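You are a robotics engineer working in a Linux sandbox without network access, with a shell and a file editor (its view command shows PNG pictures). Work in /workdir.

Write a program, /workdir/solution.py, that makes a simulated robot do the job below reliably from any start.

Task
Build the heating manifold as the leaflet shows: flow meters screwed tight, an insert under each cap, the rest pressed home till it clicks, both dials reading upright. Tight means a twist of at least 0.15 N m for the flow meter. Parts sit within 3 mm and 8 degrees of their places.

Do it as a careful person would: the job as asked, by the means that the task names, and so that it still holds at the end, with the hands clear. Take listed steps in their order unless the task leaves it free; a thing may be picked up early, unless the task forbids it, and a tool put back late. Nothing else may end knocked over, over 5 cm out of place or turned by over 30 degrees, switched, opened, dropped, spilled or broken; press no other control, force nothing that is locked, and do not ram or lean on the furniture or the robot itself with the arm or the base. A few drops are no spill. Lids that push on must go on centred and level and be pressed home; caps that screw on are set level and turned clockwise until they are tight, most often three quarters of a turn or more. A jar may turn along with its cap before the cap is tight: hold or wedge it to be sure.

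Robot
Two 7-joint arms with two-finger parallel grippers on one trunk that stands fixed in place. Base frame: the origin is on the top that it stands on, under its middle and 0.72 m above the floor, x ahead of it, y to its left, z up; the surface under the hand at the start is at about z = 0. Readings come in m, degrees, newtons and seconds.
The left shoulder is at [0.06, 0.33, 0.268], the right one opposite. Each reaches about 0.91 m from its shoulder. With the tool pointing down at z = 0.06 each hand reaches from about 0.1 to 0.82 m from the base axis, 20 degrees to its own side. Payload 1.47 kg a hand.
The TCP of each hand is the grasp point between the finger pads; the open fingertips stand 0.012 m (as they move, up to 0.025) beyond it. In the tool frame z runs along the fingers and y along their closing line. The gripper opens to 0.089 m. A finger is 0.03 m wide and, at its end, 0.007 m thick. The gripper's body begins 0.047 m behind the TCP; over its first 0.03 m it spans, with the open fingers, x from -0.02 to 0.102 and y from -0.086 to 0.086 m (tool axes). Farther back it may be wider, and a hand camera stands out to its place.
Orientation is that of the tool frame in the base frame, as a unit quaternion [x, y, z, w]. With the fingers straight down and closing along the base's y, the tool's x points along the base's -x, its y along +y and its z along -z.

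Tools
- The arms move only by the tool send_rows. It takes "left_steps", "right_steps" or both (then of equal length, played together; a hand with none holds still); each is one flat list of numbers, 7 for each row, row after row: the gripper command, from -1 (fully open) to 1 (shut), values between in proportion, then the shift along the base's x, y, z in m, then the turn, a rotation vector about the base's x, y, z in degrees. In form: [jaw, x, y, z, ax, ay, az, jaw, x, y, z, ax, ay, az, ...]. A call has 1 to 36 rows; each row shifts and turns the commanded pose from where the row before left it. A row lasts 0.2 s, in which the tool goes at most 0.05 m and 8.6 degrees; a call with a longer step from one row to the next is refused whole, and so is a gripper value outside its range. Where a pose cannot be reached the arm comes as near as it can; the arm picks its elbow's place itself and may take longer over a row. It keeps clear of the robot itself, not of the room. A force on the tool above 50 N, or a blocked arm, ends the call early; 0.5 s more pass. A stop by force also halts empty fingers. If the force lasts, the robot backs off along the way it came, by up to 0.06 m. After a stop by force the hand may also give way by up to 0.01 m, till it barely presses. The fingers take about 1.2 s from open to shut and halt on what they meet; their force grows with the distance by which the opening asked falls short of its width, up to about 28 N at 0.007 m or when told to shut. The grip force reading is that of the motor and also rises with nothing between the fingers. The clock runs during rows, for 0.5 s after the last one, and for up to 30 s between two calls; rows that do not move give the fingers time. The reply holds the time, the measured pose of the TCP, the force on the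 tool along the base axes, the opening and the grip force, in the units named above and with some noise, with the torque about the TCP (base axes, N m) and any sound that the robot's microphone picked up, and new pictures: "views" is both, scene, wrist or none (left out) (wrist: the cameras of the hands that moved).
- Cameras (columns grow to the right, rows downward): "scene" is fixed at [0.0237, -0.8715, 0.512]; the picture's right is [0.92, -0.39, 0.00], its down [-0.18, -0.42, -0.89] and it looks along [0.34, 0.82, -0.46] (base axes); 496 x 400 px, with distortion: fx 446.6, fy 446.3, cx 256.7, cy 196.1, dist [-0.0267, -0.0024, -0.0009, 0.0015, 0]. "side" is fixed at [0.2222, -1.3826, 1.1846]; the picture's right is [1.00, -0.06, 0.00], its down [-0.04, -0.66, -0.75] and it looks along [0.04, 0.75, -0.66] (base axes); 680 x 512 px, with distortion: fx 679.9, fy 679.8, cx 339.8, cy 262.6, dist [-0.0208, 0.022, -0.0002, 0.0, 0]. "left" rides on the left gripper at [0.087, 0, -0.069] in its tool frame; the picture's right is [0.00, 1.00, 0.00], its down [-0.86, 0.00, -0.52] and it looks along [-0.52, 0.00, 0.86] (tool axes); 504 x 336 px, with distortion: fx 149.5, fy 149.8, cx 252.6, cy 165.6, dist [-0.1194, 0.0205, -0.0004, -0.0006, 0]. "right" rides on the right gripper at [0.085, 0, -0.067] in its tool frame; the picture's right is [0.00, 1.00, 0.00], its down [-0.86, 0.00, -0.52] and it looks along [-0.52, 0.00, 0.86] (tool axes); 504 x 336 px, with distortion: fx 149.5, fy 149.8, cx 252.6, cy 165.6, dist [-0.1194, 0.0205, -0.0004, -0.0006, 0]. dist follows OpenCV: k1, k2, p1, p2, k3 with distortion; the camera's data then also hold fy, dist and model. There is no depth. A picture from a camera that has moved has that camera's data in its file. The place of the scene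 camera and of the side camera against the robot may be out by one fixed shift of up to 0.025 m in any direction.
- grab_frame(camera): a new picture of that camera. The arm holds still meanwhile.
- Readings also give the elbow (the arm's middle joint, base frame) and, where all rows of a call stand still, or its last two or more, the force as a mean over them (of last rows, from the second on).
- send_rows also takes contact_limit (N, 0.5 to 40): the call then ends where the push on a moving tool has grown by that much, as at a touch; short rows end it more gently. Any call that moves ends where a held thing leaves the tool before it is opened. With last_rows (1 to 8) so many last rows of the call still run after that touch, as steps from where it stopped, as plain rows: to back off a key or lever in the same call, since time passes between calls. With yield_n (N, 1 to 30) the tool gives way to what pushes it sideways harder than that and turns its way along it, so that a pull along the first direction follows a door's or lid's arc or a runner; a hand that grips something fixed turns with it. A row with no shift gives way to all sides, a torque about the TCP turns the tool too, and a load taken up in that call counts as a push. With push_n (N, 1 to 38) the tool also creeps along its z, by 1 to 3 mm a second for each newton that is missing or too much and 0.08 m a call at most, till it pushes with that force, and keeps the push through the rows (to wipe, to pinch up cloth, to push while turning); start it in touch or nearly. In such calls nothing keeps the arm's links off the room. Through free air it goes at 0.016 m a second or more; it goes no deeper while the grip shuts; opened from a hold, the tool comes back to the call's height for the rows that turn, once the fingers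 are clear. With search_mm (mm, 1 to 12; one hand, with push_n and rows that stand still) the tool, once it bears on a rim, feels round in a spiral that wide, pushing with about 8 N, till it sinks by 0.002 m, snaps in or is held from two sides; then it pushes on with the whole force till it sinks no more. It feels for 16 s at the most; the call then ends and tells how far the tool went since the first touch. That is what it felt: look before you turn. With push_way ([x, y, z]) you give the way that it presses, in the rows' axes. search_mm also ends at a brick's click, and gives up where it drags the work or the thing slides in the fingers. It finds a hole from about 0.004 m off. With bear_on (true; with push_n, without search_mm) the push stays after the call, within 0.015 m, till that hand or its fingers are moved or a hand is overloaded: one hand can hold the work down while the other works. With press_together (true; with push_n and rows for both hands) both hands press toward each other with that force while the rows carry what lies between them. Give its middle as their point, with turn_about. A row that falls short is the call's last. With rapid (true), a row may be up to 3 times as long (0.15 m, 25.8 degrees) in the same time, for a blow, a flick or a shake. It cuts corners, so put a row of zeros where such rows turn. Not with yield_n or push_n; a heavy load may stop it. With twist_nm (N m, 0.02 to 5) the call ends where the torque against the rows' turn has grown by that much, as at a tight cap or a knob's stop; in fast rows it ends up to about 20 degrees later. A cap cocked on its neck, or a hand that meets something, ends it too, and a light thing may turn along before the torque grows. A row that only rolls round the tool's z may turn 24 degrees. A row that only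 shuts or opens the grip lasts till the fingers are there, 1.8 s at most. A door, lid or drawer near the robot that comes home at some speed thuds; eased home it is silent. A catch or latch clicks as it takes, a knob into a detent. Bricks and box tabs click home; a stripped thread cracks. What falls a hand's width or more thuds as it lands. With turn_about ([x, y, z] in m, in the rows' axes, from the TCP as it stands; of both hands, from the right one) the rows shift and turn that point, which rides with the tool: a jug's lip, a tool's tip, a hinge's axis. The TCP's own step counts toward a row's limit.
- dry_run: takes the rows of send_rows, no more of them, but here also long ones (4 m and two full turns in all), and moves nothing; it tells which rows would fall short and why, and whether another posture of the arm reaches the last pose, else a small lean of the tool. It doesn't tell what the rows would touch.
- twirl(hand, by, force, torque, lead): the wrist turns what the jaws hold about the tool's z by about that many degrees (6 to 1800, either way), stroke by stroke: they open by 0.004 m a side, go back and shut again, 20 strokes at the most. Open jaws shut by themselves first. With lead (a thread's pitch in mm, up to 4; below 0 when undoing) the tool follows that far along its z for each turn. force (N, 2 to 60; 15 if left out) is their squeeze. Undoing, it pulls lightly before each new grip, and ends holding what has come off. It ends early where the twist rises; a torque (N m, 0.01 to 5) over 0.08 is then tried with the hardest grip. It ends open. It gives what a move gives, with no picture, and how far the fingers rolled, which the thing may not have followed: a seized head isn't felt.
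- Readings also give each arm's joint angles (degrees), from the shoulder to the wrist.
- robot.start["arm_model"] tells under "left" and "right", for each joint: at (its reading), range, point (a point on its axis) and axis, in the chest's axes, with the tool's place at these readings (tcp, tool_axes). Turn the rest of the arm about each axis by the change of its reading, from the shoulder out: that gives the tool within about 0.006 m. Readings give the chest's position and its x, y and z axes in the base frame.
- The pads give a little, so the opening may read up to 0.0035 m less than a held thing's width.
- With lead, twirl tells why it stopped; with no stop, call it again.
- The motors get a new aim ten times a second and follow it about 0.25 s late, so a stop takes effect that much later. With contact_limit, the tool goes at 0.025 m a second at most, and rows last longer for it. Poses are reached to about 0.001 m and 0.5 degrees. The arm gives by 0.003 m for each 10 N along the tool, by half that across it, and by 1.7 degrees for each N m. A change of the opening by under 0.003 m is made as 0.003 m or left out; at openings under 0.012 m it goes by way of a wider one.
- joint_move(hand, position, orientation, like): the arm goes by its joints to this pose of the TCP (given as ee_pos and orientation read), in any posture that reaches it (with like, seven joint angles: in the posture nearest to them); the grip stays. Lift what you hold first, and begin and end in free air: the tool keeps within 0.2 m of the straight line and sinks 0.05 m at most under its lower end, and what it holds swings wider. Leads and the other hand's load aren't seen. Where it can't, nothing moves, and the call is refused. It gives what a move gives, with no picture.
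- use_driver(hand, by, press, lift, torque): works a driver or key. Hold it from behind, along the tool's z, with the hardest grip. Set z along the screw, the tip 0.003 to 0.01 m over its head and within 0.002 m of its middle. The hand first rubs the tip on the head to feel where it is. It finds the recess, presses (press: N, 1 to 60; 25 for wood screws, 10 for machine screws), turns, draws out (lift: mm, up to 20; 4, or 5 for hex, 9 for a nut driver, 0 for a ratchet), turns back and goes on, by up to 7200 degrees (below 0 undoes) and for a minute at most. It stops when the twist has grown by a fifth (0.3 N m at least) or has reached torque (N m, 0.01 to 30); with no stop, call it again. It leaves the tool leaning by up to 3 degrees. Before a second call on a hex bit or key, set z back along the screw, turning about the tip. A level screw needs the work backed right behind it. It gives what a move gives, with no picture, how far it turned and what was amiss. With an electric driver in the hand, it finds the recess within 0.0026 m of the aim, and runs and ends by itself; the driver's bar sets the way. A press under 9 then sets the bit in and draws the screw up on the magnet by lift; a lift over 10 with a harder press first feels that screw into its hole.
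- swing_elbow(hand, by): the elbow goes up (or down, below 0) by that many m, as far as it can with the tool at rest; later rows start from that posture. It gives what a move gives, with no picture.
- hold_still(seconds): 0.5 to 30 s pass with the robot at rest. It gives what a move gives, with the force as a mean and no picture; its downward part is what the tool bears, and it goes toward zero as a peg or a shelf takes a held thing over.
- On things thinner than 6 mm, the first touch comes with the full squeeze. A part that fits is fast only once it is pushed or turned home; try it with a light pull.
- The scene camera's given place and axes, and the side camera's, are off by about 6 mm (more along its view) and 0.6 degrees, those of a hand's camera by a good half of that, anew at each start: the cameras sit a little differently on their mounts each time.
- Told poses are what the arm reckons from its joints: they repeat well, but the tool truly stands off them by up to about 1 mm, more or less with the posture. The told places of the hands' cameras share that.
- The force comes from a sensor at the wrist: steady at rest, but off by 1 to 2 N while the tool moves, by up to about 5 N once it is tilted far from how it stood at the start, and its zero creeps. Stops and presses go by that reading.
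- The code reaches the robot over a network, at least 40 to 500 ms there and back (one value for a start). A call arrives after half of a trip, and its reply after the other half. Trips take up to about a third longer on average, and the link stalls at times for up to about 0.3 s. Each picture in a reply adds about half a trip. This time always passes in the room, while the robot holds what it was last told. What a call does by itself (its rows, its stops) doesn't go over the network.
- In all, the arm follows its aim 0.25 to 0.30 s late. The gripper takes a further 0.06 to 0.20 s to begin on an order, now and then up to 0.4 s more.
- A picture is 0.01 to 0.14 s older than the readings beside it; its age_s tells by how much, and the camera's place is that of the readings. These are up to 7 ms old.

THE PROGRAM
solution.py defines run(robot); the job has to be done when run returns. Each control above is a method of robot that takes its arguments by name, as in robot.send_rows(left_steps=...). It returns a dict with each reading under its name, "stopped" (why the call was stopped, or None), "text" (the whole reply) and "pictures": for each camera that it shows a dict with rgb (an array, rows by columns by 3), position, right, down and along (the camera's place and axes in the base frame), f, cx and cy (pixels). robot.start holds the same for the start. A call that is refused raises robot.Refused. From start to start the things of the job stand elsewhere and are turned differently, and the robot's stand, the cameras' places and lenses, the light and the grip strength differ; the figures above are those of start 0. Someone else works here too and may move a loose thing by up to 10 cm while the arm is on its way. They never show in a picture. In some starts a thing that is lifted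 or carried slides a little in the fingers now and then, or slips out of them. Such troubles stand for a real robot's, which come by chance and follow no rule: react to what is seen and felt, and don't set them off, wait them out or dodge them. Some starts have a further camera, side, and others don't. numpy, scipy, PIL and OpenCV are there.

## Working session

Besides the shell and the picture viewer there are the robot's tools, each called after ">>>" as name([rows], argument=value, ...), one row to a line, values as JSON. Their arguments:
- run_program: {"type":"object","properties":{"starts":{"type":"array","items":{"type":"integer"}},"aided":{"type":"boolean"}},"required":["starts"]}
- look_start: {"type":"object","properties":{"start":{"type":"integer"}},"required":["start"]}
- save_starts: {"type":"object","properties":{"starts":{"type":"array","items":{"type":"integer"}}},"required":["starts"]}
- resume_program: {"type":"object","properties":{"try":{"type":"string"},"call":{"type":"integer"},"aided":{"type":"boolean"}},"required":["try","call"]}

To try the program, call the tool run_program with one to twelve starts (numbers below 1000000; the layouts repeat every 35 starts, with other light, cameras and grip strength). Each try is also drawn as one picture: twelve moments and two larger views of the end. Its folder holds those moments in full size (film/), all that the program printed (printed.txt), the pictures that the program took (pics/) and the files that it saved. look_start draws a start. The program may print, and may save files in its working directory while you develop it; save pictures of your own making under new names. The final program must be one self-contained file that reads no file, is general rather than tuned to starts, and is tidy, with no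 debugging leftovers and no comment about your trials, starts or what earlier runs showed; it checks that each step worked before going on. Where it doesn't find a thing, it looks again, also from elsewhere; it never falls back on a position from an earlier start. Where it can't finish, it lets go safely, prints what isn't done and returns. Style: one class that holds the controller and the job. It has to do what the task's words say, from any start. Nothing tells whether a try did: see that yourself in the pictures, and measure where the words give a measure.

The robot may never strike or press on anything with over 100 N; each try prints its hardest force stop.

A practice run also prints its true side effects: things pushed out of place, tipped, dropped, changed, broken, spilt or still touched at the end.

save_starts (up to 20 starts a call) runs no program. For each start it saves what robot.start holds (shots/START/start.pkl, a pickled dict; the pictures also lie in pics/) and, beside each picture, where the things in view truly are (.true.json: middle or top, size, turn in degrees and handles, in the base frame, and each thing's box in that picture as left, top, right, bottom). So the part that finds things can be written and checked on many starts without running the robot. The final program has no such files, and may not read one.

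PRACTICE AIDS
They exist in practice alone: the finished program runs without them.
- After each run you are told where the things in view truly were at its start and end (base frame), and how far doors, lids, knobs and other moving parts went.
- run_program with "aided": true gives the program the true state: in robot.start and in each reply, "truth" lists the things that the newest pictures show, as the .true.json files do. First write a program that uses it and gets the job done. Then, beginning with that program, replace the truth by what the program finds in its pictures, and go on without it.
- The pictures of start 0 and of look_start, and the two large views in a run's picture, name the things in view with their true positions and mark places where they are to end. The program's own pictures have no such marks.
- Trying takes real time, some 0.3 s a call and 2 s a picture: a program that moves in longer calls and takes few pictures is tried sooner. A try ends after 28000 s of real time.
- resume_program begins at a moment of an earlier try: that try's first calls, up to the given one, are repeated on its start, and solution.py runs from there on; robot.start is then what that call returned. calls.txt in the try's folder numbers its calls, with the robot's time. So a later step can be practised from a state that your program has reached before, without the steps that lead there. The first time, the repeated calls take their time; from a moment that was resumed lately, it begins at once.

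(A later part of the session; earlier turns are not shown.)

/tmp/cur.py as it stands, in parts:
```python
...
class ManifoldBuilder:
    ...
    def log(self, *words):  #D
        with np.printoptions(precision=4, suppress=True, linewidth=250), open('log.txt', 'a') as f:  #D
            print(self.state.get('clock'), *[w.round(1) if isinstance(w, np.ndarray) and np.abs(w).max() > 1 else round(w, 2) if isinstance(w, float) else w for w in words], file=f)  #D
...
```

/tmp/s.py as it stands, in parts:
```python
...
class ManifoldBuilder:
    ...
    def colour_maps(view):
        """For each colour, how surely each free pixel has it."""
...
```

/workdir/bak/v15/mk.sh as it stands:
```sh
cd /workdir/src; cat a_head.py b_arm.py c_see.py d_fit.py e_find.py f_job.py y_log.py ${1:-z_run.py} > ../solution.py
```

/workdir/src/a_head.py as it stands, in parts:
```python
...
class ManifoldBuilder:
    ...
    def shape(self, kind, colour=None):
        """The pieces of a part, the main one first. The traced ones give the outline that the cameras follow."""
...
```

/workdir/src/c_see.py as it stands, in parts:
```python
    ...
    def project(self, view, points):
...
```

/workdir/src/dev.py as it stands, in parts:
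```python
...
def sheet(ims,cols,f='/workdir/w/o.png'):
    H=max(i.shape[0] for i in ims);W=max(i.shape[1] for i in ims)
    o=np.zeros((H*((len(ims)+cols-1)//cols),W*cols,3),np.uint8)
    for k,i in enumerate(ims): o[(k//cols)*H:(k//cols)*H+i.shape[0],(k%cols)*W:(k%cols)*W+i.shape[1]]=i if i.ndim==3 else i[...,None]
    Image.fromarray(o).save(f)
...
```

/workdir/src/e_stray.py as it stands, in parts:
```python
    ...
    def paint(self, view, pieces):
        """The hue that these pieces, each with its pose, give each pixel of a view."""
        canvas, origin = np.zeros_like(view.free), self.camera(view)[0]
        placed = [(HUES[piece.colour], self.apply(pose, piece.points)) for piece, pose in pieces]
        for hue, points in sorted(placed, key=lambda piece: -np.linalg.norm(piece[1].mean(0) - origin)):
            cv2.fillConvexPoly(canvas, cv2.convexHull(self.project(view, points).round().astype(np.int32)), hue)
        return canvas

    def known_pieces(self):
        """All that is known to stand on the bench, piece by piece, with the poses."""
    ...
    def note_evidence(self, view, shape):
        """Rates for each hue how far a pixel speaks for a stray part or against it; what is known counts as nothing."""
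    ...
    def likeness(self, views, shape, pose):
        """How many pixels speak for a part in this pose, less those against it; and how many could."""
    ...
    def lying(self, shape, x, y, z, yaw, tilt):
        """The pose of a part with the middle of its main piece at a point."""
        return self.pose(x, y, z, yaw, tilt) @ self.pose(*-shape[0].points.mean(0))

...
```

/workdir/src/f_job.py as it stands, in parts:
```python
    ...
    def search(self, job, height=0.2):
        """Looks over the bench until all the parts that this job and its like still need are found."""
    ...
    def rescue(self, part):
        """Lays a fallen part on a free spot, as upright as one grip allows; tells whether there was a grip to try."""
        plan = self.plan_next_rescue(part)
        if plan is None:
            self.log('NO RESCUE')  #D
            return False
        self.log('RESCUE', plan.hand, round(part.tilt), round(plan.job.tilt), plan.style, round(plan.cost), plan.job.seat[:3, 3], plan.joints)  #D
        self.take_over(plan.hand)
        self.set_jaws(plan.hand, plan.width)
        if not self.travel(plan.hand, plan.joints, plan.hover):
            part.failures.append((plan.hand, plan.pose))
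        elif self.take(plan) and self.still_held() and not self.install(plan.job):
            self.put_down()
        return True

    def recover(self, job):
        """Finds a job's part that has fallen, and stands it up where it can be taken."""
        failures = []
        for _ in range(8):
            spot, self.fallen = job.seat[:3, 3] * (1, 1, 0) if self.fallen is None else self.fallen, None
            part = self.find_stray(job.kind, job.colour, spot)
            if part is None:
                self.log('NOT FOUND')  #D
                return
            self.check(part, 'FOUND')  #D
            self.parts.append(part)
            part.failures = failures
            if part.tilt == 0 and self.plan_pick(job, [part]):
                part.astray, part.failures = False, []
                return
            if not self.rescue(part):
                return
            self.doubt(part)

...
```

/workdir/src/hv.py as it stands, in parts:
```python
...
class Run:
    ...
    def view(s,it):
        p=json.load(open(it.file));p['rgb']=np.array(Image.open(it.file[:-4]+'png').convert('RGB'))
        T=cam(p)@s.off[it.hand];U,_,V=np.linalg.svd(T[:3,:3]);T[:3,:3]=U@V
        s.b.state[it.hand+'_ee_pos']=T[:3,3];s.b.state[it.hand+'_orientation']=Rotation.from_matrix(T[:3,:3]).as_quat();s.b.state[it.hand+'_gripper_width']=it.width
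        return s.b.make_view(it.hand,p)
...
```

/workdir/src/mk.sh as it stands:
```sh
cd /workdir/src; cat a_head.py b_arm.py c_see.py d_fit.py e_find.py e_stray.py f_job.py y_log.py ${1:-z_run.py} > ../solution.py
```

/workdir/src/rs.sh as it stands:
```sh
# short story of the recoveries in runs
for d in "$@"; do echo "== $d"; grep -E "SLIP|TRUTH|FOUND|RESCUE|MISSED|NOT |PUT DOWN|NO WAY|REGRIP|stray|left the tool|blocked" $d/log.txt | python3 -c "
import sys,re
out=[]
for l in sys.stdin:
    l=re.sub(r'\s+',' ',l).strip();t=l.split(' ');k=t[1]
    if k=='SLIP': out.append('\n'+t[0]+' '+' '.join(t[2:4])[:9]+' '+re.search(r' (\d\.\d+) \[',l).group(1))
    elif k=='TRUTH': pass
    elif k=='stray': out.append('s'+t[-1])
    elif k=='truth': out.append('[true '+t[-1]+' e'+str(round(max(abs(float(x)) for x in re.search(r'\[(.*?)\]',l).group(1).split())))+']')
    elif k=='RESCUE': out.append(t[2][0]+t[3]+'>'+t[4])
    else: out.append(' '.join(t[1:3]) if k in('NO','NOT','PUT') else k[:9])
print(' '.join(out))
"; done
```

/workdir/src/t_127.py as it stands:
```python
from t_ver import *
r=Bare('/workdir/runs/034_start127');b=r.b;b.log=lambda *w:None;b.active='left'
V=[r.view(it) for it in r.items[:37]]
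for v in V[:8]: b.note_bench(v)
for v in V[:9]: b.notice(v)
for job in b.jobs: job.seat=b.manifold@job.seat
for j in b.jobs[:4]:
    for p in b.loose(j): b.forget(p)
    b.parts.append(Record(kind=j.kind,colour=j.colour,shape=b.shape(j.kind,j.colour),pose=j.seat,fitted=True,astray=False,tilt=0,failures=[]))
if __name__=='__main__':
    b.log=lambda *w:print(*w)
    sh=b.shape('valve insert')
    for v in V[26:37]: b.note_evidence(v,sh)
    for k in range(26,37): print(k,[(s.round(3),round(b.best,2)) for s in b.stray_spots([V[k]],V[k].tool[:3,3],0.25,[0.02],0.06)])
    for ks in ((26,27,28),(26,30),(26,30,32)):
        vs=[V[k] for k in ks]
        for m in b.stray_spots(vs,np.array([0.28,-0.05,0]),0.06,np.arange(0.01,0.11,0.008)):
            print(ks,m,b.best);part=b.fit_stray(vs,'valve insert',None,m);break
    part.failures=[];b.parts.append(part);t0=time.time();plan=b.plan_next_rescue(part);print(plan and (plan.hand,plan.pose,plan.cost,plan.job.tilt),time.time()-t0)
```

>>> resume_program(try="034_start127", call=131)

```text
start 127: the program crashed; ended at 580 s after 0 calls; force stops 0; side effects: none; picture: runs/036_start127/film.png
truly, at the start (base frame, m): valve insert middle [0.203, 0.443, 0.024], turned -73.0 degrees; valve insert middle [0.22, 0.39, 0.024], turned -73.0 degrees; valve insert middle [0.236, 0.338, 0.024], turned -73.0 degrees; valve insert middle [0.252, 0.285, 0.024], turned -73.0 degrees; flow meter middle [0.26, 0.461, 0.044], turned -73.0 degrees; blue valve cap middle [0.145, -0.277, 0.015], turned -84.0 degrees; flow meter middle [0.277, 0.408, 0.044], turned -73.0 degrees; blue valve cap middle [0.203, -0.276, 0.015], turned -94.0 degrees; flow meter middle [0.293, 0.356, 0.044], turned -73.0 degrees; blue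 valve cap middle [0.207, -0.341, 0.015], turned -60.0 degrees; flow meter middle [0.31, 0.303, 0.044], turned -73.0 degrees; blue valve cap middle [0.315, -0.301, 0.015], turned -62.0 degrees; air vent middle [0.244, -0.426, 0.043], turned -103.0 degrees; red thermometer middle [0.184, -0.411, 0.023], turned -103.0 degrees; red handle middle [0.436, -0.219, 0.01], turned -109.0 degrees; air vent middle [0.228, -0.496, 0.043], turned -103.0 degrees
truly, at the end (base frame, m): valve insert middle [0.203, 0.443, 0.024], turned -73.0 degrees; valve insert middle [0.22, 0.39, 0.024], turned -73.0 degrees; valve insert middle [0.236, 0.338, 0.024], turned -73.0 degrees; valve insert middle [0.28, -0.062, 0.01], turned 41.0 degrees; flow meter middle [0.388, -0.07, 0.097], turned -167.0 degrees; blue valve cap middle [0.145, -0.277, 0.015], turned -84.0 degrees; flow meter middle [0.388, 0.04, 0.097], turned -128.0 degrees; blue valve cap middle [0.203, -0.276, 0.015], turned -94.0 degrees; flow meter middle [0.388, -0.015, 0.097], turned -101.0 degrees; blue valve cap middle [0.207, -0.341, 0.015], turned -60.0 degrees; flow meter middle [0.388, -0.125, 0.097], turned -130.0 degrees; blue valve cap middle [0.315, -0.301, 0.015], turned -62.0 degrees; air vent middle [0.244, -0.426, 0.043], turned -103.0 degrees; red thermometer middle [0.184, -0.411, 0.023], turned -103.0 degrees; red handle middle [0.343, -0.403, 0.01], turned -120.0 degrees; air vent middle [0.228, -0.496, 0.043], turned -103.0 degrees
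Traceback (most recent call last):
  File "solution.py", line 1804, in run
    b=ManifoldBuilder(robot);b.manifold=np.array([[1.0, -0.000522, 0.0, 0.323221], [0.000522, 1.0, 0.0, -0.042496], [0.0, 0.0, 1.0, 0.0], [0.0, 0.0, 0.0, 1.0]]);b.mount={'left':np.array([-0.000127, 0.000828, -0.001763, -0.000676, -5.6e-05, 0.003427]),'right':np.array([-0.003867, -0.000427, 0.00318, -0.001537, -0.001465, 0.000875])}
  File "solution.py", line 113, in __init__
    self.first_views = {hand: self.make_view(hand, robot.start['pictures'][hand]) for hand in MIRROR}
                                                   ~~~~~~~~~~~~~~~~~~~~~~~^^^^^^
KeyError: 'right'
```

```bash
cd /workdir/src; sed -i "s/^    b=ManifoldBuilder(robot);b.manifold=np/    robot.start['pictures']={h:robot.grab_frame(camera=h)['pictures'][h] for h in MIRROR}\n&/" z_res.py; sh mk.sh z_res.py; tail -12 ../solution.py | cut -c1-100
```

```text
def run(robot):
    robot.start['pictures']={h:robot.grab_frame(camera=h)['pictures'][h] for h in MIRROR}
    b=ManifoldBuilder(robot);b.manifold=np.array([[1.0, -0.000522, 0.0, 0.323221], [0.000522, 1.0, 0
    b.leaflet=np.array([[0.997564, 0.069756, 0.0, 0.52], [-0.069756, 0.997564, 0.0, -0.09], [0.0, 0.
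    for job in b.jobs: job.seat=b.manifold@job.seat
    for j in b.jobs[:DONE]:
        j.done=j.placed=True;b.parts.append(Record(kind=j.kind,colour=j.colour,shape=b.shape(j.kind,
    b.active=min(MIRROR,key=lambda h:-np.abs(b.joints(h)-PARKED).max());b.fallen=np.array([0.3,0.0,0
    note=b.note_bench;b.note_bench=lambda v:None
    job=b.jobs[DONE];b.notice(b.view_of(np.array([0.28,0.33,0]),0.2));b.notice(b.view_of(np.array([0
    print('loose',n,len(b.loose(job)));print(b.carry_out(job) if len(b.loose(job))>n else 'no');b.pa
DONE=4
```

>>> resume_program(try="034_start127", call=131)

```text
start 127: the program ran to its end; ended at 811 s after 138 calls; force stops 0; side effects: none; picture: runs/037_start127/film.png
truly, at the start (base frame, m): valve insert middle [0.203, 0.443, 0.024], turned -73.0 degrees; valve insert middle [0.22, 0.39, 0.024], turned -73.0 degrees; valve insert middle [0.236, 0.338, 0.024], turned -73.0 degrees; valve insert middle [0.252, 0.285, 0.024], turned -73.0 degrees; flow meter middle [0.26, 0.461, 0.044], turned -73.0 degrees; blue valve cap middle [0.145, -0.277, 0.015], turned -84.0 degrees; flow meter middle [0.277, 0.408, 0.044], turned -73.0 degrees; blue valve cap middle [0.203, -0.276, 0.015], turned -94.0 degrees; flow meter middle [0.293, 0.356, 0.044], turned -73.0 degrees; blue valve cap middle [0.207, -0.341, 0.015], turned -60.0 degrees; flow meter middle [0.31, 0.303, 0.044], turned -73.0 degrees; blue valve cap middle [0.315, -0.301, 0.015], turned -62.0 degrees; air vent middle [0.244, -0.426, 0.043], turned -103.0 degrees; red thermometer middle [0.184, -0.411, 0.023], turned -103.0 degrees; red handle middle [0.436, -0.219, 0.01], turned -109.0 degrees; air vent middle [0.228, -0.496, 0.043], turned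 -103.0 degrees
truly, at the end (base frame, m): valve insert middle [0.203, 0.443, 0.024], turned -73.0 degrees; valve insert middle [0.22, 0.39, 0.024], turned -73.0 degrees; valve insert middle [0.236, 0.338, 0.024], turned -73.0 degrees; valve insert middle [0.258, -0.125, 0.083], turned -88.0 degrees; flow meter middle [0.388, -0.07, 0.097], turned -167.0 degrees; blue valve cap middle [0.145, -0.277, 0.015], turned -84.0 degrees; flow meter middle [0.388, 0.04, 0.097], turned -128.0 degrees; blue valve cap middle [0.203, -0.276, 0.015], turned -94.0 degrees; flow meter middle [0.388, -0.015, 0.097], turned -101.0 degrees; blue valve cap middle [0.207, -0.341, 0.015], turned -60.0 degrees; flow meter middle [0.388, -0.125, 0.097], turned -130.0 degrees; blue valve cap middle [0.315, -0.301, 0.015], turned -62.0 degrees; air vent middle [0.244, -0.426, 0.043], turned -103.0 degrees; red thermometer middle [0.184, -0.411, 0.023], turned -103.0 degrees; red handle middle [0.343, -0.403, 0.01], turned -120.0 degrees; air vent middle [0.228, -0.496, 0.043], turned -103.0 degrees
loose 1 2
True
```

```bash
cd /workdir; grep -nE "LOST|patch|stray|FOUND|RESCUE|MISSED|PUT DOWN|NOT " runs/037_start127/log.txt | sed -E 's/ +/ /g' | cut -c1-190 | head -24; cd src; sh mk.sh z_edge.py
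```

```text
17:591.5 patch [ 0.2846 -0.062 0.02 ] 0.25
22:597.5 stray valve insert [ 0.2827 -0.0704 0.0117] [287.7 78. ] 291 [ 0.2826 -0.0698 0.0106] [287. 78.7] 302 0.44
23:597.5 RESCUE left 78 78 (72, 8, np.float64(0.010000000000000002), 0.004) 157 [0.3801 0.4375 0.0108] [ 56.3 9.8 -0. 124.1 10.3 51. -130.5]
44:640.5 patch [0.3945 0.4368 0.02 ] 0.5
49:644.6 stray valve insert [0.391 0.437 0.0117] [196. 78.] 695 [0.391 0.437 0.0117] [196. 78.] 695 0.74
50:644.6 RESCUE left 78 0 (180, -15, 0, 0.004) 124 [0.403 0.4375 0. ] [-32.7 -16.6 18.7 166.1 18.2 15.4 165. ]
58:662.1 PUT DOWN valve insert
59:662.1 LOST valve insert
64:663.4 patch [0.3784 0.3794 0.02 ] 0.5
69:667.5 stray valve insert [0.3831 0.3836 0.0117] [63.3 78. ] 682 [0.3831 0.3836 0.0117] [63.3 78. ] 682 0.71
70:667.5 RESCUE left 78 0 (180, -15, 0, 0.004) 130 [0.403 0.4375 0. ] [-16.1 -4.6 -0. 147.1 15.2 48.9 36. ]
88:691.6 patch [0.4041 0.4375 0.02 ] 0.46
93:695.8 stray valve insert [0.4033 0.4378 0.0234] [212.2 0. ] 609 [0.4033 0.4378 0.0234] [212.2 0. ] 609 0.75
107:711.4 LOST valve insert
112:712.8 patch [0.4422 0.4262 0.02 ] 0.46
117:716.9 stray valve insert [0.4467 0.4241 0.0118] [ -3.8 126. ] 413 [0.4467 0.4241 0.0118] [ -3.8 126. ] 413 0.43
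118:716.9 RESCUE left 126 78 (180, -15, 0, 0.004) 60 [0.3801 0.4375 0.0108] [-11.5 10.4 -0. 127.7 -5. 56.5 -12. ]
138:744.7 patch [0.3955 0.4457 0.02 ] 0.43
143:748.9 stray valve insert [0.3998 0.4497 0.0117] [28.7 78. ] 694 [0.3998 0.4497 0.0117] [28.7 78. ] 694 0.7
144:748.9 RESCUE left 78 0 (180, -15, 0, 0.004) 112 [0.403 0.4375 0. ] [-20.7 4.5 -0. 135.4 3. 55. 6. ]
161:773.5 patch [0.4023 0.4377 0.02 ] 0.46
166:777.8 stray valve insert [0.403 0.4382 0.0234] [334.8 0. ] 619 [0.403 0.4382 0.0234] [334.8 0. ] 619 0.76
```

```bash
cd /workdir; sed -n '50,60p;98,108p' runs/037_start127/log.txt | sed -E "s/'head pan, tilt': \[[^]]*\]//; s/ +/ /g" | cut -c1-200; cd src; cat > t_127g.py <<'EOF'
from t_127 import *
for j in b.jobs[4:7]:
    b.parts.append(Record(kind=j.kind,colour=j.colour,shape=b.shape(j.kind,j.colour),pose=j.seat,fitted=True,astray=False,tilt=0,failures=[]))
sh=b.shape('valve insert');vs=[r.view(r.items[k]) for k in (124,125,126)]
for v in vs: b.note_evidence(v,sh)
T=b.lying(sh,0.2765,-0.0565,0.0117,128,78);F=b.lying(sh,0.2827,-0.0697,0.0117,285,78)
print([b.likeness([v],sh,T) for v in vs],[b.likeness([v],sh,F) for v in vs]);ims=[]
for v in vs:
    c=b.project(v,np.array([0.28,-0.062,0.01])).astype(int);w=np.s_[max(c[1]-25,0):c[1]+25,c[0]-25:c[0]+25]
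    for im in (v.rgb*1.5,np.dstack([255*b.colour_maps(v)['gilt']]*3),np.dstack([127+127*v.evidence[3]]*3),np.dstack([50*b.paint(v,b.known_pieces())]*3),np.dstack([50*b.paint(v,[(p,T) for p in sh])]*3),np.dstack([50*b.paint(v,[(p,F) for p in sh])]*3)):
        ims.append(cv2.resize(np.clip(im[w],0,255).astype(np.uint8),None,fx=4,fy=4,interpolation=0))
sheet(ims,6)
EOF
python t_127g.py
```

```text
644.6 RESCUE left 78 0 (180, -15, 0, 0.004) 124 [0.403 0.4375 0. ] [-32.7 -16.6 18.7 166.1 18.2 15.4 165. ]
648.7 send_rows l [0.3775 0.4467 0.1252] [-22 -16 2 152 0 44 -51] F [0.8, -0.2, -0.3] w 0.0302 
653.8 joint_move l [0.3855 0.4355 0.0879] [-34 -17 20 166 20 16 164] 2.0 F [1.1, -0.4, -0.1] w 0.0302 
657.0 send_rows l [0.3857 0.4353 0.0328] [-35 -2 22 167 19 0 164] F [0.9, -0.6, 0.0] w 0.0302 
658.4 send_rows l [0.3857 0.4353 0.0328] [-35 -2 22 167 19 0 164] F [0.8, -0.3, 0.2] w 0.0216 
660.0 send_rows l [0.3857 0.4354 0.0745] [-34 -14 21 166 21 12 163] F [0.9, -0.3, -0.7] w 0.0216 
660.0 place valve insert [0.403 0.4375 0. ] 13 [ 7. 37.1 -0. 109.2 -34.1 91. 160.5]
662.1 joint_move l [0.3814 0.3676 0.1125] [-15 -6 11 142 -4 59 162] 7.0 F [0.4, 0.2, -0.2] w 0.0 {'stopped': 'stopped (left hand): the held thing left the tool', 'stopped (left hand)': 'the held thing
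662.1 PUT DOWN valve insert
662.1 LOST valve insert
662.1 view left
700.6 plan left valve insert [0.4025 0.4373 0. ] (0.022, -105, 0, 0) 45 [-17.3 -8.5 -0. 149.9 0.8 38.6 57. ]
703.1 send_rows l [0.3399 0.3169 0.2001] [ 3 -38 0 154 0 63 63] F [0.8, 0.0, 0.0] w 0.0349 
704.5 joint_move l [0.4023 0.4377 0.1013] [-16 -9 -1 150 0 39 58] 1.0 F [0.6, 0.0, 0.1] w 0.0349 
704.5 view left
708.3 send_rows l [0.4039 0.4377 0.0462] [-16 1 -1 151 0 28 57] F [0.8, 0.0, -0.1] w 0.0349 
708.3 view left
708.3 low [-0.3073 0.3486 0.0002] 0.88 57 -147.82
709.8 send_rows l [0.4038 0.4377 0.0461] [-16 1 -1 151 0 28 57] F [0.6, 0.0, 0.1] w 0.022 
711.4 send_rows l [0.404 0.4378 0.0882] [-16 -6 -1 150 0 37 57] F [0.7, -0.1, -0.2] w 0.0 {'stopped': 'the held thing left the tool'}
711.4 LOST valve insert
711.4 view left
[(np.float64(88.15165214133604), np.float64(217.20000000000005)), (np.float64(87.83739273992103), np.float64(243.7)), (np.float64(146.09352003952557), np.float64(247.29999999999998))] [(np.float64(97.16633648544692), np.float64(227.3)), (np.float64(99.17473188814007), np.float64(243.7)), (np.float64(126.50220218885417), np.float64(277.3))]
```

View /workdir/w/o.png

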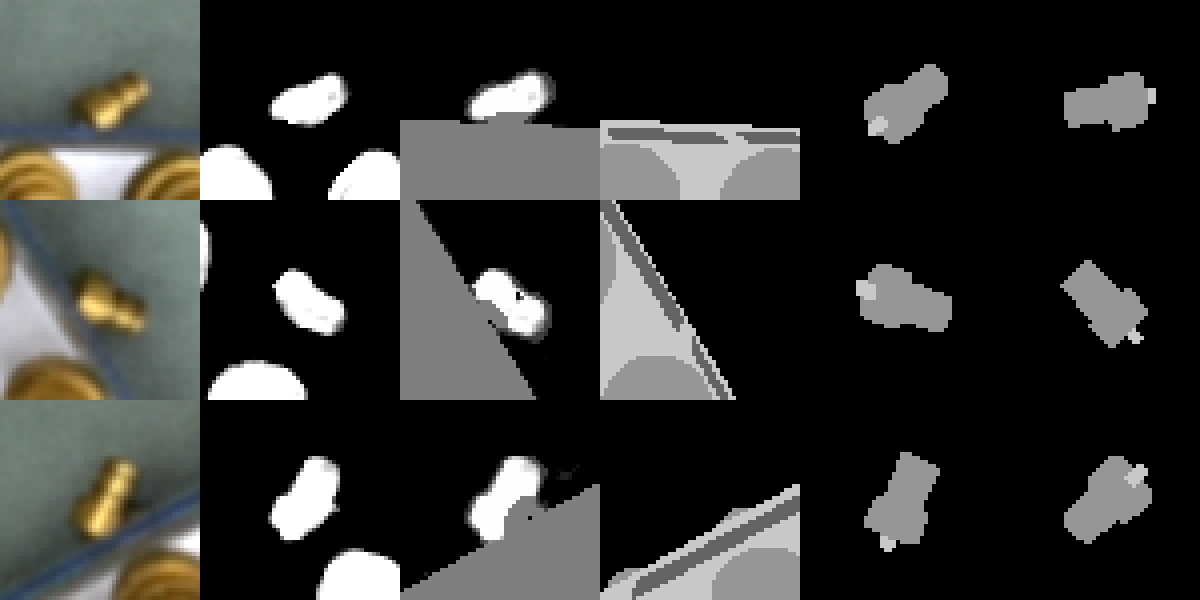

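>>> run_program(starts=[3,8,13,28,33], aided=true)

```text
start 3: the program ran to its end; ended at 1843 s after 851 calls; force stops 0; side effects: none; picture: runs/038_start3/film.png
truly, at the start (base frame, m): valve insert middle [0.175, 0.675, 0.024], turned -83.0 degrees; valve insert middle [0.181, 0.621, 0.024], turned -83.0 degrees; valve insert middle [0.188, 0.566, 0.024], turned -83.0 degrees; valve insert middle [0.194, 0.511, 0.024], turned -83.0 degrees; flow meter middle [0.234, 0.682, 0.044], turned -83.0 degrees; blue valve cap middle [0.174, -0.057, 0.015], turned -57.0 degrees; flow meter middle [0.241, 0.628, 0.044], turned -83.0 degrees; blue valve cap middle [0.191, 0.038, 0.015], turned -61.0 degrees; flow meter middle [0.247, 0.573, 0.044], turned -83.0 degrees; blue valve cap middle [0.31, -0.096, 0.015], turned -94.0 degrees; flow meter middle [0.254, 0.519, 0.044], turned -83.0 degrees; blue valve cap middle [0.285, -0.011, 0.015], turned -88.0 degrees; air vent middle [0.335, -0.173, 0.043], turned -99.0 degrees; red thermometer middle [0.274, -0.163, 0.023], turned -99.0 degrees; red handle middle [0.358, -0.036, 0.01], turned -78.0 degrees; air vent middle [0.323, -0.244, 0.043], turned -99.0 degrees
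truly, at the end (base frame, m): valve insert middle [0.258, 0.18, 0.083], turned -33.0 degrees; valve insert middle [0.258, 0.125, 0.083], turned 71.0 degrees; valve insert middle [0.286, 0.256, 0.018], turned -93.0 degrees; valve insert middle [0.258, 0.235, 0.083], turned -164.0 degrees; flow meter middle [0.388, 0.235, 0.097], turned -140.0 degrees; blue valve cap middle [0.174, -0.057, 0.015], turned -57.0 degrees; flow meter middle [0.388, 0.18, 0.097], turned -171.0 degrees; blue valve cap middle [0.191, 0.038, 0.015], turned -61.0 degrees; flow meter middle [0.388, 0.125, 0.097], turned -155.0 degrees; blue valve cap middle [0.31, -0.096, 0.015], turned -94.0 degrees; flow meter middle [0.388, 0.29, 0.097], turned -141.0 degrees; blue valve cap middle [0.285, -0.011, 0.015], turned -88.0 degrees; air vent middle [0.335, -0.173, 0.043], turned -99.0 degrees; red thermometer middle [0.274, -0.163, 0.023], turned -99.0 degrees; red handle middle [0.358, -0.036, 0.01], turned -78.0 degrees; air vent middle [0.323, -0.244, 0.043], turned -99.0 degrees
Not done: valve insert on the near bar, port 4

start 8: the program ran to its end; ended at 1458 s after 579 calls; force stops 0; side effects: none; picture: runs/038_start8/film.png
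truly, at the start (base frame, m): valve insert middle [0.2, 0.657, 0.024], turned -112.0 degrees; valve insert middle [0.18, 0.605, 0.024], turned -112.0 degrees; valve insert middle [0.16, 0.554, 0.024], turned -112.0 degrees; valve insert middle [0.14, 0.503, 0.024], turned -112.0 degrees; flow meter middle [0.256, 0.635, 0.044], turned -112.0 degrees; blue valve cap middle [0.23, -0.076, 0.015], turned -118.0 degrees; flow meter middle [0.236, 0.583, 0.044], turned -112.0 degrees; blue valve cap middle [0.243, -0.016, 0.015], turned -76.0 degrees; flow meter middle [0.216, 0.532, 0.044], turned -112.0 degrees; blue valve cap middle [0.318, -0.076, 0.015], turned -84.0 degrees; flow meter middle [0.195, 0.481, 0.044], turned -112.0 degrees; blue valve cap middle [0.309, -0.001, 0.015], turned -70.0 degrees; air vent middle [0.325, -0.149, 0.043], turned -79.0 degrees; red thermometer middle [0.264, -0.16, 0.023], turned -79.0 degrees; red handle middle [0.375, -0.01, 0.01], turned -90.0 degrees; air vent middle [0.339, -0.219, 0.043], turned -79.0 degrees
truly, at the end (base frame, m): valve insert middle [0.258, 0.125, 0.083], turned -138.0 degrees; valve insert middle [0.377, 0.423, 0.011], turned -157.0 degrees; valve insert middle [0.258, 0.18, 0.083], turned -29.0 degrees; valve insert middle [0.258, 0.235, 0.083], turned 19.0 degrees; flow meter middle [0.388, 0.125, 0.097], turned 174.0 degrees; blue valve cap middle [0.23, -0.076, 0.015], turned -118.0 degrees; flow meter middle [0.388, 0.18, 0.097], turned 145.0 degrees; blue valve cap middle [0.243, -0.016, 0.015], turned -76.0 degrees; flow meter middle [0.388, 0.235, 0.097], turned 177.0 degrees; blue valve cap middle [0.318, -0.076, 0.015], turned -84.0 degrees; flow meter middle [0.388, 0.29, 0.097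], turned 32.0 degrees; blue valve cap middle [0.309, -0.001, 0.015], turned -70.0 degrees; air vent middle [0.325, -0.149, 0.043], turned -79.0 degrees; red thermometer middle [0.264, -0.16, 0.023], turned -79.0 degrees; red handle middle [0.375, -0.01, 0.01], turned -90.0 degrees; air vent middle [0.339, -0.219, 0.043], turned -79.0 degrees
Not done: valve insert on the near bar, port 4

start 13: the program ran to its end; ended at 2492 s after 1239 calls; force stops 0; side effects: none; picture: runs/038_start13/film.png
truly, at the start (base frame, m): valve insert middle [0.19, 0.669, 0.024], turned -124.0 degrees; valve insert middle [0.16, 0.624, 0.024], turned -124.0 degrees; valve insert middle [0.129, 0.578, 0.024], turned -124.0 degrees; valve insert middle [0.098, 0.532, 0.024], turned -124.0 degrees; flow meter middle [0.24, 0.636, 0.044], turned -124.0 degrees; blue valve cap middle [0.168, 0.135, 0.015], turned -94.0 degrees; flow meter middle [0.209, 0.59, 0.044], turned -124.0 degrees; blue valve cap middle [0.305, 0.148, 0.015], turned -89.0 degrees; flow meter middle [0.179, 0.545, 0.044], turned -124.0 degrees; blue valve cap middle [0.384, -0.023, 0.015], turned -89.0 degrees; flow meter middle [0.148, 0.499, 0.044], turned -124.0 degrees; blue valve cap middle [0.176, 0.069, 0.015], turned -53.0 degrees; air vent middle [0.297, -0.052, 0.043], turned -74.0 degrees; red thermometer middle [0.237, -0.069, 0.023], turned -74.0 degrees; red handle middle [0.366, 0.093, 0.01], turned -105.0 degrees; air vent middle [0.317, -0.121, 0.043], turned -74.0 degrees
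truly, at the end (base frame, m): valve insert middle [0.258, 0.225, 0.083], turned -146.0 degrees; valve insert middle [0.162, 0.313, 0.01], turned -178.0 degrees; valve insert middle [0.258, 0.28, 0.083], turned 162.0 degrees; valve insert middle [0.258, 0.335, 0.083], turned 43.0 degrees; flow meter middle [0.388, 0.225, 0.097], turned 148.0 degrees; blue valve cap middle [0.168, 0.135, 0.015], turned -94.0 degrees; flow meter middle [0.388, 0.28, 0.097], turned 179.0 degrees; blue valve cap middle [0.305, 0.148, 0.015], turned -89.0 degrees; flow meter middle [0.388, 0.335, 0.097], turned 164.0 degrees; blue valve cap middle [0.384, -0.023, 0.015], turned -89.0 degrees; flow meter middle [0.388, 0.39, 0.097], turned 41.0 degrees; blue valve cap middle [0.176, 0.069, 0.015], turned -53.0 degrees; air vent middle [0.297, -0.052, 0.043], turned -74.0 degrees; red thermometer middle [0.237, -0.069, 0.023], turned -74.0 degrees; red handle middle [0.366, 0.093, 0.01], turned -105.0 degrees; air vent middle [0.317, -0.121, 0.043], turned -74.0 degrees
Not done: valve insert on the near bar, port 4

start 28: the program ran to its end; ended at 1337 s after 633 calls; force stops 0; side effects: none; picture: runs/038_start28/film.png
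truly, at the start (base frame, m): valve insert middle [0.22, 0.59, 0.024], turned -126.0 degrees; valve insert middle [0.187, 0.546, 0.024], turned -126.0 degrees; valve insert middle [0.155, 0.501, 0.024], turned -126.0 degrees; valve insert middle [0.122, 0.457, 0.024], turned -126.0 degrees; flow meter middle [0.268, 0.554, 0.044], turned -126.0 degrees; blue valve cap middle [0.17, -0.134, 0.015], turned -92.0 degrees; flow meter middle [0.236, 0.51, 0.044], turned -126.0 degrees; blue valve cap middle [0.114, 0.011, 0.015], turned -80.0 degrees; flow meter middle [0.203, 0.466, 0.044], turned -126.0 degrees; blue valve cap middle [0.338, -0.191, 0.015], turned -117.0 degrees; flow meter middle [0.17, 0.421, 0.044], turned -126.0 degrees; blue valve cap middle [0.264, -0.103, 0.015], turned -63.0 degrees; air vent middle [0.413, -0.274, 0.043], turned -75.0 degrees; red thermometer middle [0.354, -0.291, 0.023], turned -75.0 degrees; red handle middle [0.441, -0.067, 0.01], turned -109.0 degrees; air vent middle [0.433, -0.344, 0.043], turned -75.0 degrees
truly, at the end (base frame, m): valve insert middle [0.258, 0.025, 0.083], turned 119.0 degrees; valve insert middle [0.258, 0.08, 0.083], turned -126.0 degrees; valve insert middle [0.258, 0.19, 0.083], turned -80.0 degrees; valve insert middle [0.258, 0.135, 0.083], turned -100.0 degrees; flow meter middle [0.388, 0.025, 0.097], turned 145.0 degrees; blue valve cap middle [0.17, -0.134, 0.015], turned -92.0 degrees; flow meter middle [0.388, 0.08, 0.097], turned 148.0 degrees; blue valve cap middle [0.114, 0.011, 0.015], turned -80.0 degrees; flow meter middle [0.388, 0.19, 0.097], turned 26.0 degrees; blue valve cap middle [0.338, -0.191, 0.015], turned -117.0 degrees; flow meter middle [0.388, 0.135, 0.097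], turned 27.0 degrees; blue valve cap middle [0.264, -0.103, 0.015], turned -63.0 degrees; air vent middle [0.413, -0.274, 0.043], turned -75.0 degrees; red thermometer middle [0.354, -0.291, 0.023], turned -75.0 degrees; red handle middle [0.441, -0.067, 0.01], turned -109.0 degrees; air vent middle [0.433, -0.344, 0.043], turned -75.0 degrees

start 33: the program ran to its end; ended at 1009 s after 394 calls; force stops 0; side effects: none; picture: runs/038_start33/film.png
truly, at the start (base frame, m): valve insert middle [0.326, 0.357, 0.024], turned -125.0 degrees; valve insert middle [0.295, 0.312, 0.024], turned -125.0 degrees; valve insert middle [0.263, 0.268, 0.024], turned -125.0 degrees; valve insert middle [0.231, 0.223, 0.024], turned -125.0 degrees; flow meter middle [0.375, 0.322, 0.044], turned -125.0 degrees; blue valve cap middle [0.184, -0.38, 0.015], turned -60.0 degrees; flow meter middle [0.343, 0.278, 0.044], turned -125.0 degrees; blue valve cap middle [0.222, -0.278, 0.015], turned -64.0 degrees; flow meter middle [0.311, 0.233, 0.044], turned -125.0 degrees; blue valve cap middle [0.316, -0.422, 0.015], turned -104.0 degrees; flow meter middle [0.28, 0.188, 0.044], turned -125.0 degrees; blue valve cap middle [0.17, -0.199, 0.015], turned -99.0 degrees; air vent middle [0.205, -0.449, 0.043], turned -81.0 degrees; red thermometer middle [0.144, -0.459, 0.023], turned -81.0 degrees; red handle middle [0.461, -0.358, 0.01], turned -96.0 degrees; air vent middle [0.216, -0.521, 0.043], turned -81.0 degrees
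truly, at the end (base frame, m): valve insert middle [0.258, -0.175, 0.083], turned 34.0 degrees; valve insert middle [0.258, -0.01, 0.083], turned -139.0 degrees; valve insert middle [0.258, -0.065, 0.083], turned -107.0 degrees; valve insert middle [0.258, -0.12, 0.083], turned 64.0 degrees; flow meter middle [0.388, -0.12, 0.097], turned -170.0 degrees; blue valve cap middle [0.184, -0.38, 0.015], turned -60.0 degrees; flow meter middle [0.388, -0.175, 0.097], turned 175.0 degrees; blue valve cap middle [0.222, -0.278, 0.015], turned -64.0 degrees; flow meter middle [0.388, -0.065, 0.097], turned -153.0 degrees; blue valve cap middle [0.316, -0.422, 0.015], turned -104.0 degrees; flow meter middle [0.388, -0.01, 0.097], turned -126.0 degrees; blue valve cap middle [0.17, -0.199, 0.015], turned -99.0 degrees; air vent middle [0.205, -0.449, 0.043], turned -81.0 degrees; red thermometer middle [0.144, -0.459, 0.023], turned -81.0 degrees; red handle middle [0.461, -0.358, 0.01], turned -96.0 degrees; air vent middle [0.216, -0.521, 0.043], turned -81.0 degrees
```

```bash
cd /workdir/runs; sh ../src/rs.sh 038_start3 038_start8 038_start13 038_start28 038_start33 | sed 's/valve ins//; s/valve //g; s/PUT DOWN/PD/g; s/NOT FOUND/NF/g; s/NO RESCUE/NR/g' | cut -c1-900
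```

```text
== 038_start3
== 038_start8

586.4  0.02 s0.61 [true 78 e0] r78>78 s0.66 [true 79 e0] r78>0 s0.68 [true 0 e1] MISSED 
753.5  0.02 s0.74 [true 78 e0] l78>78 s0.68 [true 78 e1] l78>0 s0.61 [true 0 e0] 
897.0  0.02 s0.69 [true 79 e0] l78>78 s0.64 [true 78 e1] l78>0 s0.74 [true 0 e0] 
1036.1  0.03 s1.02 [true 78 e1] NR s-0.65 NF s-0.58 s-0.66 NF
== 038_start13
== 038_start28
== 038_start33Traceback (most recent call last):
  File "<string>", line 6, in <module>
    if k=='SLIP': out.append('\n'+t[0]+' '+' '.join(t[2:4])[:9]+' '+re.search(r' (\d\.\d+) \[',l).group(1))
                                                                    ^^^^^^^^^^^^^^^^^^^^^^^^^^^^^^^^^^^
AttributeError: 'NoneType' object has no attribute 'group'
Traceback (most recent call last):
  File "<string>", line 6, in <module>
    if k=='SLIP': out.append('\n'+t[0]+' '+' '.join(t[2:4])[:9]+' '+re.search(r' (\d\.\d+) \[',l).group(1))
                                                                    ^^^^^^^^^^^^^^^^^^^^^^^^^^^^^^^^^^^
AttributeError: 'NoneType' object has no attribute 'group'
Traceback (most recent call last):
  File "<string>", line 6, in <module>
    if k=='SLIP': out.append('\n'+t[0]+' '+' '.join(t[2:4])[:9]+' '+re.search(r' (\d\.\d+) \[',l).group(1))
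                                                                    ^^^^^^^^^^^^^^^^^^^^^^^^^^^^^^^^^^^
AttributeError: 'NoneType' object has no attribute 'group'
Traceback (most recent call last):
  File "<string>", line 6, in <module>
    if k=='SLIP': out.append('\n'+t[0]+' '+' '.join(t[2:4])[:9]+' '+re.search(r' (\d\.\d+) \[',l).group(1))
                                                                    ^^^^^^^^^^^^^^^^^^^^^^^^^^^^^^^^^^^
AttributeError: 'NoneType' object has no attribute 'group'
```

```bash
cd /workdir/runs; sed -i 's/r. (\\d\\.\\d+) \\\[./r" (-?\\d\\.\\d+) \\["/' ../src/rs.sh; python - <<'EOF'
import re
for n in (3,13,28,33):
    out=[]
    for l in open(f'038_start{n}/log.txt'):
        l=re.sub(r'\s+',' ',l).strip();t=l.split(' ');k=t[1]
        if k=='SLIP': out.append('\n'+t[0])
        elif k=='stray': out.append('s'+t[-1])
        elif k=='truth' and t[2]=='FOUND': out.append('[t'+t[-1]+' e'+str(round(max(abs(float(x)) for x in re.search(r'\[(.*?)\]',l).group(1).split())))+']')
        elif k=='RESCUE': out.append(t[2][0]+t[3]+'>'+t[4])
        elif k in('NO','NOT','PUT'): out.append(k[0]+t[2][0])
        elif k in('MISSED','SHIFTED'): out.append(k[:4])
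    print(n,' '.join(out))
EOF
grep -E "stray|NO RESC|FOUND|patch" 038_start8/log.txt | awk '$1>1030' | sed -E 's/ +/ /g' | cut -c1-170; grep calibrated 038_start8/log.txt | cut -c1-60
```

```text
3 
543.2 s0.62 [t78 e1] l78>0 NW s0.79 [t0 e2] 
662.6 s0.85 [t78 e1] l78>78 s0.74 [t79 e2] l78>0 s0.68 [t0 e2] 
794.2 s0.78 [t78 e1] r78>0 s0.75 [t0 e1] 
889.9 s0.55 [t78 e3] r78>78 s0.62 [t12 e1] s0.63 [t12 e1] s0.64 [t12 e1] s0.62 [t12 e1] s0.61 [t12 e1] s0.64 [t12 e1] s0.64 [t12 e1] s0.62 [t12 e1] s0.65 [t12 e1] s0.61 [t12 e1]
13 
558.8 s0.64 [t78 e1] l78>78 s0.67 [t78 e0] l78>0 s0.69 [t0 e1] 
679.4 s0.57 [t78 e1] l78>78 NW s0.61 [t78 e0] l78>78 NW NW NW PD s0.59 [t79 e0] l78>78 NW s0.59 [t79 e1] l78>78 MISS s0.61 [t79 e0] l78>78 NW s0.59 [t79 e1] l78>78 NW s0.61 [t79 e0] l78>78 MISS s0.6 [t79 e0] l78>78 NW 
1291.0 s0.6 [t79 e1] l78>78 NW s0.72 [t78 e2] r78>78 s0.61 [t78 e1] r78>0 s0.61 [t0 e1] s0.69 [t79 e1] l78>78 NW s0.62 [t79 e1] l78>78 MISS s0.64 [t79 e0] l78>78 NW s0.61 [t79 e0] l78>78 NW s0.65 [t79 e1] l78>78 NW s0.66 [t79 e1] l78>78 NW s0.63 [t79 e0] l78>78 MISS s0.62 [t79 e1] l78>78 NW s0.46 [t79 e5] l126>126 NW s0.62 [t79 e0] l78>78 NW s0.43 [t79 e5] l126>126 NW s0.63 [t79 e0] l78>78 MISS s0.64 [t79 e0] l78>78 NW s0.63 [t79 e1] l78>78 NW s0.64 [t79 e0] l78>78 NW s0.66 [t79 e0] l78>78 NW
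28 s0.59 [t0 e1] 
561.8 s0.67 [t78 e1] l78>78 s0.76 [t78 e2] l78>0 s0.75 [t0 e1] 
690.1 s0.7 [t0 e2] 
765.5 s0.65 [t78 e1] l78>78 s0.67 [t79 e1] l78>0 s0.76 [t0 e2] s-0.0 NF s0.66 [t78 e0] l78>0 s0.63 [t78 e1] l78>0 s0.64 [t0 e1] 
1209.1 s0.72 [t78 e1] l78>78 s0.69 [t79 e1] l78>0 s0.75 [t0 e1]
33 
532.5 s0.65 [t78 e0] r78>78 s0.65 [t79 e1] r78>0 s0.76 [t0 e1] 
669.8 s0.7 [t78 e1] l78>78 s0.63 [t79 e0] r78>0 s0.75 [t0 e1] 
799.0 s0.65 [t78 e1] r78>0 s0.77 [t0 e1] 
890.2 s0.91 [t78 e0] l78>78 s0.66 [t78 e1] r78>0 s0.76 [t0 e1]
1046.7 patch [0.3689 0.4192 0.02 ] 0.28
1058.4 stray valve insert [0.3722 0.4204 0.0117] [193. 78.] 485 [0.3722 0.4216 0.0103] [196.8 86.4] 496 1.02
1058.4 truth FOUND valve insert err [ 0.8 -1.3 -0.5] yaw -257.0 -157.0 tilt 78
1058.4 NO RESCUE
1147.2 patch [0.218 0.5391 0.02 ] 0.07
1154.1 stray valve insert [0.2345 0.5987 0.0118] [ 93.3 126. ] -443 [ 0.23 0.5934 -0.0029] [106.2 151. ] -372 -0.65
1230.5 NOT FOUND
1365.6 patch [0.2175 0.539 0.02 ] 0.17
1371.6 stray valve insert [0.2321 0.5987 0.0118] [ 97.8 126. ] -408 [0.2335 0.5914 0.0031] [105.7 151. ] -345 -0.58
1371.6 patch [0.1895 0.455 0.02 ] 0.08
1382.6 stray valve insert [0.1277 0.4937 0.0118] [199.2 126. ] -632 [ 0.1271 0.4959 -0.0013] [207.4 147.4] -458 -0.66
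1453.7 NOT FOUND
35.3 calibrated 0.87 [0.323  0.2076] 0.09 {'right': array([ 
```

```bash
cd /workdir/runs; awk '$1>900' 038_start3/log.txt | grep -vE "view|joint_move|marks" | sed -E "s/'head pan, tilt': \[[^]]*\]//; s/ +/ /g; s/np.float64//g" | cut -c1-175 | sed -n '3,32p'; echo; grep -E "RESCUE" 038_start13/log.txt | awk '$1>680 && $1<1290' | sed -E "s/ +/ /g; s/np.float64//g; s/0000000[0-9]*//; s/9999999[0-9]*//" | cut -c1-150; sed -n '/def approach/,/def fetch/p' ../src/f_job.py | grep -v '#D' | sed -n '22,50p'
```

```text
901.3 RESCUE right 78 78 (-124, 8, (0.0225), 0.004) 435 [ 0.2199 -0.0727 0.0108] [ 66.3 40.5 0. 76.2 6.5 66.8 -117. ]
923.4 send_rows r [ 0.2456 -0.3303 0.6284] [ 1 -20 0 60 0 140 0] F [0.0, 0.5, 0.8] w 0.0415 
932.5 send_rows r [0.2962 0.2574 0.03 ] [ 63 48 4 80 5 56 -117] F [-0.4, 0.9, 0.9] w 0.0415 
933.9 send_rows r [0.2964 0.2575 0.0302] [ 63 48 4 80 5 56 -117] F [0.0, 0.4, 1.2] w 0.0207 
935.8 send_rows r [0.2958 0.2569 0.0807] [ 64 43 3 79 6 61 -117] F [-0.4, 0.4, 0.6] w 0.0 {'stopped': 'the held thing left the tool'}
935.8 LOST valve insert
935.8 TRUTH [('valve insert', [0.258, 0.18, 0.083], 0), ('valve insert', [0.258, 0.125, 0.083], 0), ('valve insert', [0.286, 0.256, 0.018], 12), ('valve insert', [0.258, 0.235
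943.2 patch [0.2848 0.2561 0.02 ] 0.57
948.0 stray valve insert [0.2862 0.2551 0.0234] [330 0] 454 [0.2857 0.255 0.0211] [ 16.5 150.8] 505 0.62
948.0 truth FOUND valve insert err [ 0.2 -0.9 -0.5] yaw -120.0 -93.0 tilt 12
948.0 plan right valve insert [0.2862 0.2551 0. ] (0.022, 0, 0, 0.009) 188 [ 67.7 37.2 0. 82.7 1. 60.1 -112.5]
958.0 send_rows r [ 0.2457 -0.3306 0.6284] [ 2 -19 -1 59 0 141 1] F [-0.5, 0.3, 0.8] w 0.034 
962.2 truth hover valve insert err [ 0.2 -0.9 -0.5] yaw -120.0 -93.0 tilt 12
962.2 plan left valve insert [0.2862 0.2551 0. ] (0.022, 0, 0, 0.009) 252 [ 17.6 -38. -0. 168.8 -0.4 49.2 -162. ]
970.1 send_rows l [0.2456 0.3298 0.6286] [ -1 -20 1 59 0 140 -1] F [0.3, -0.5, 0.6] w 0.034 
974.4 truth hover valve insert err [ 0.2 -0.9 -0.5] yaw -120.0 -93.0 tilt 12
1034.2 patch [0.2847 0.2567 0.02 ] 0.59
1040.1 stray valve insert [0.2853 0.2551 0.0234] [240. 0.] 509 [0.2859 0.2547 0.0221] [330. 151.] 546 0.63
1040.1 truth FOUND valve insert err [-0.7 -0.9 -0.5] yaw -210.0 -93.0 tilt 12
1040.1 plan right valve insert [0.2853 0.2551 0. ] (0.022, 0, 0, 0.009) 232 [ 67.7 36.5 0. 82.1 1.2 61.4 -112.5]
1053.3 truth hover valve insert err [-0.7 -0.9 -0.5] yaw -210.0 -93.0 tilt 12
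1053.3 plan left valve insert [0.2853 0.2551 0. ] (0.022, 0, 0, 0.009) 296 [ 17.7 -39.8 -0. 168. -0.4 51.8 -162. ]
1064.4 truth hover valve insert err [-0.7 -0.9 -0.5] yaw -210.0 -93.0 tilt 12
1105.0 gone air vent None [ 0.3009 -0.1718 0.014 ]
1105.0 gone air vent None [ 0.2916 -0.2312 0.014 ]
1125.4 patch [0.2842 0.2564 0.02 ] 0.57
1131.0 stray valve insert [0.2852 0.2555 0.0234] [215.6 0. ] 517 [0.2861 0.255 0.0201] [ -0.8 151. ] 546 0.64
1131.0 truth FOUND valve insert err [-0.8 -0.5 -0.5] yaw -234.4 -93.0 tilt 12
1131.0 plan right valve insert [0.2852 0.2555 0. ] (0.022, 0, 0, 0.009) 232 [ 67.7 36.6 0. 82. 1.2 61.4 -112.5]
1143.2 truth hover valve insert err [-0.8 -0.5 -0.5] yaw -234.4 -93.0 tilt 12

699.3 RESCUE left 78 78 (340, 30, (-0.0075), 0.004) 191 [0.3601 0.648 0.0108] [ 40.4 5.9 -0. 152.7 166. -50.9 -7.5]
745.6 RESCUE left 78 78 (160, -8, (-0.0075), 0.004) 252 [0.3601 0.648 0.0108] [ 51.4 -18.4 -19.5 164.1 165.4 -41.5 165. ]
853.3 RESCUE left 78 78 (327, 8, (0.01), 0.004) 195 [0.3601 0.648 0.0108] [ 53.5 -19.8 -16.1 165.5 164.5 -41.2 -24. ]
904.2 RESCUE left 78 78 (150, -8, (-0.00), 0.004) 278 [0.3601 0.648 0.0108] [ 53.6 -19.6 -16.2 165.3 164.6 -41.1 156. ]
958.9 RESCUE left 78 78 (329, 8, (0.01), 0.004) 582 [0.3601 0.648 0.0108] [ 53.3 -20. -16. 165.6 164.5 -41.2 -24. ]
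1005.0 RESCUE left 78 78 (343, 30, (-0.00), 0.008) 653 [0.3601 0.648 0.0108] [ 19.8 6.2 21.2 153.5 165.2 -50.5 -6. ]
1049.3 RESCUE left 78 78 (151, -8, (-0.00), 0.004) 689 [0.3601 0.648 0.0108] [ 53.5 -19.8 -16.1 165.4 164.5 -41.2 156. ]
1103.6 RESCUE left 78 78 (163, -15, (0.0025), 0.004) 855 [0.3601 0.648 0.0108] [ 109.5 -33.1 -62.1 165.4 142.7 -55.1 -156. ]
        return None

    def still_there(self, hand, part):
        """Looks at a part between the open fingers: whether it is where it was, and if so, where exactly."""
        view, cover = self.take_view(hand), self.cover()
        seen = self.measure(view, part.kind, part.colour, part.pose, cover, True)
        if seen is None:
            return bool(part.failures) or self.shown(view, part, cover) < 0.6
        shift = self.difference(seen.pose, part.pose)[0]
        if np.linalg.norm(shift) > 0.005:
            return False
        part.pose = self.shifted(seen.pose, shift / 2)
        return True

    def fetch(self, job):
```

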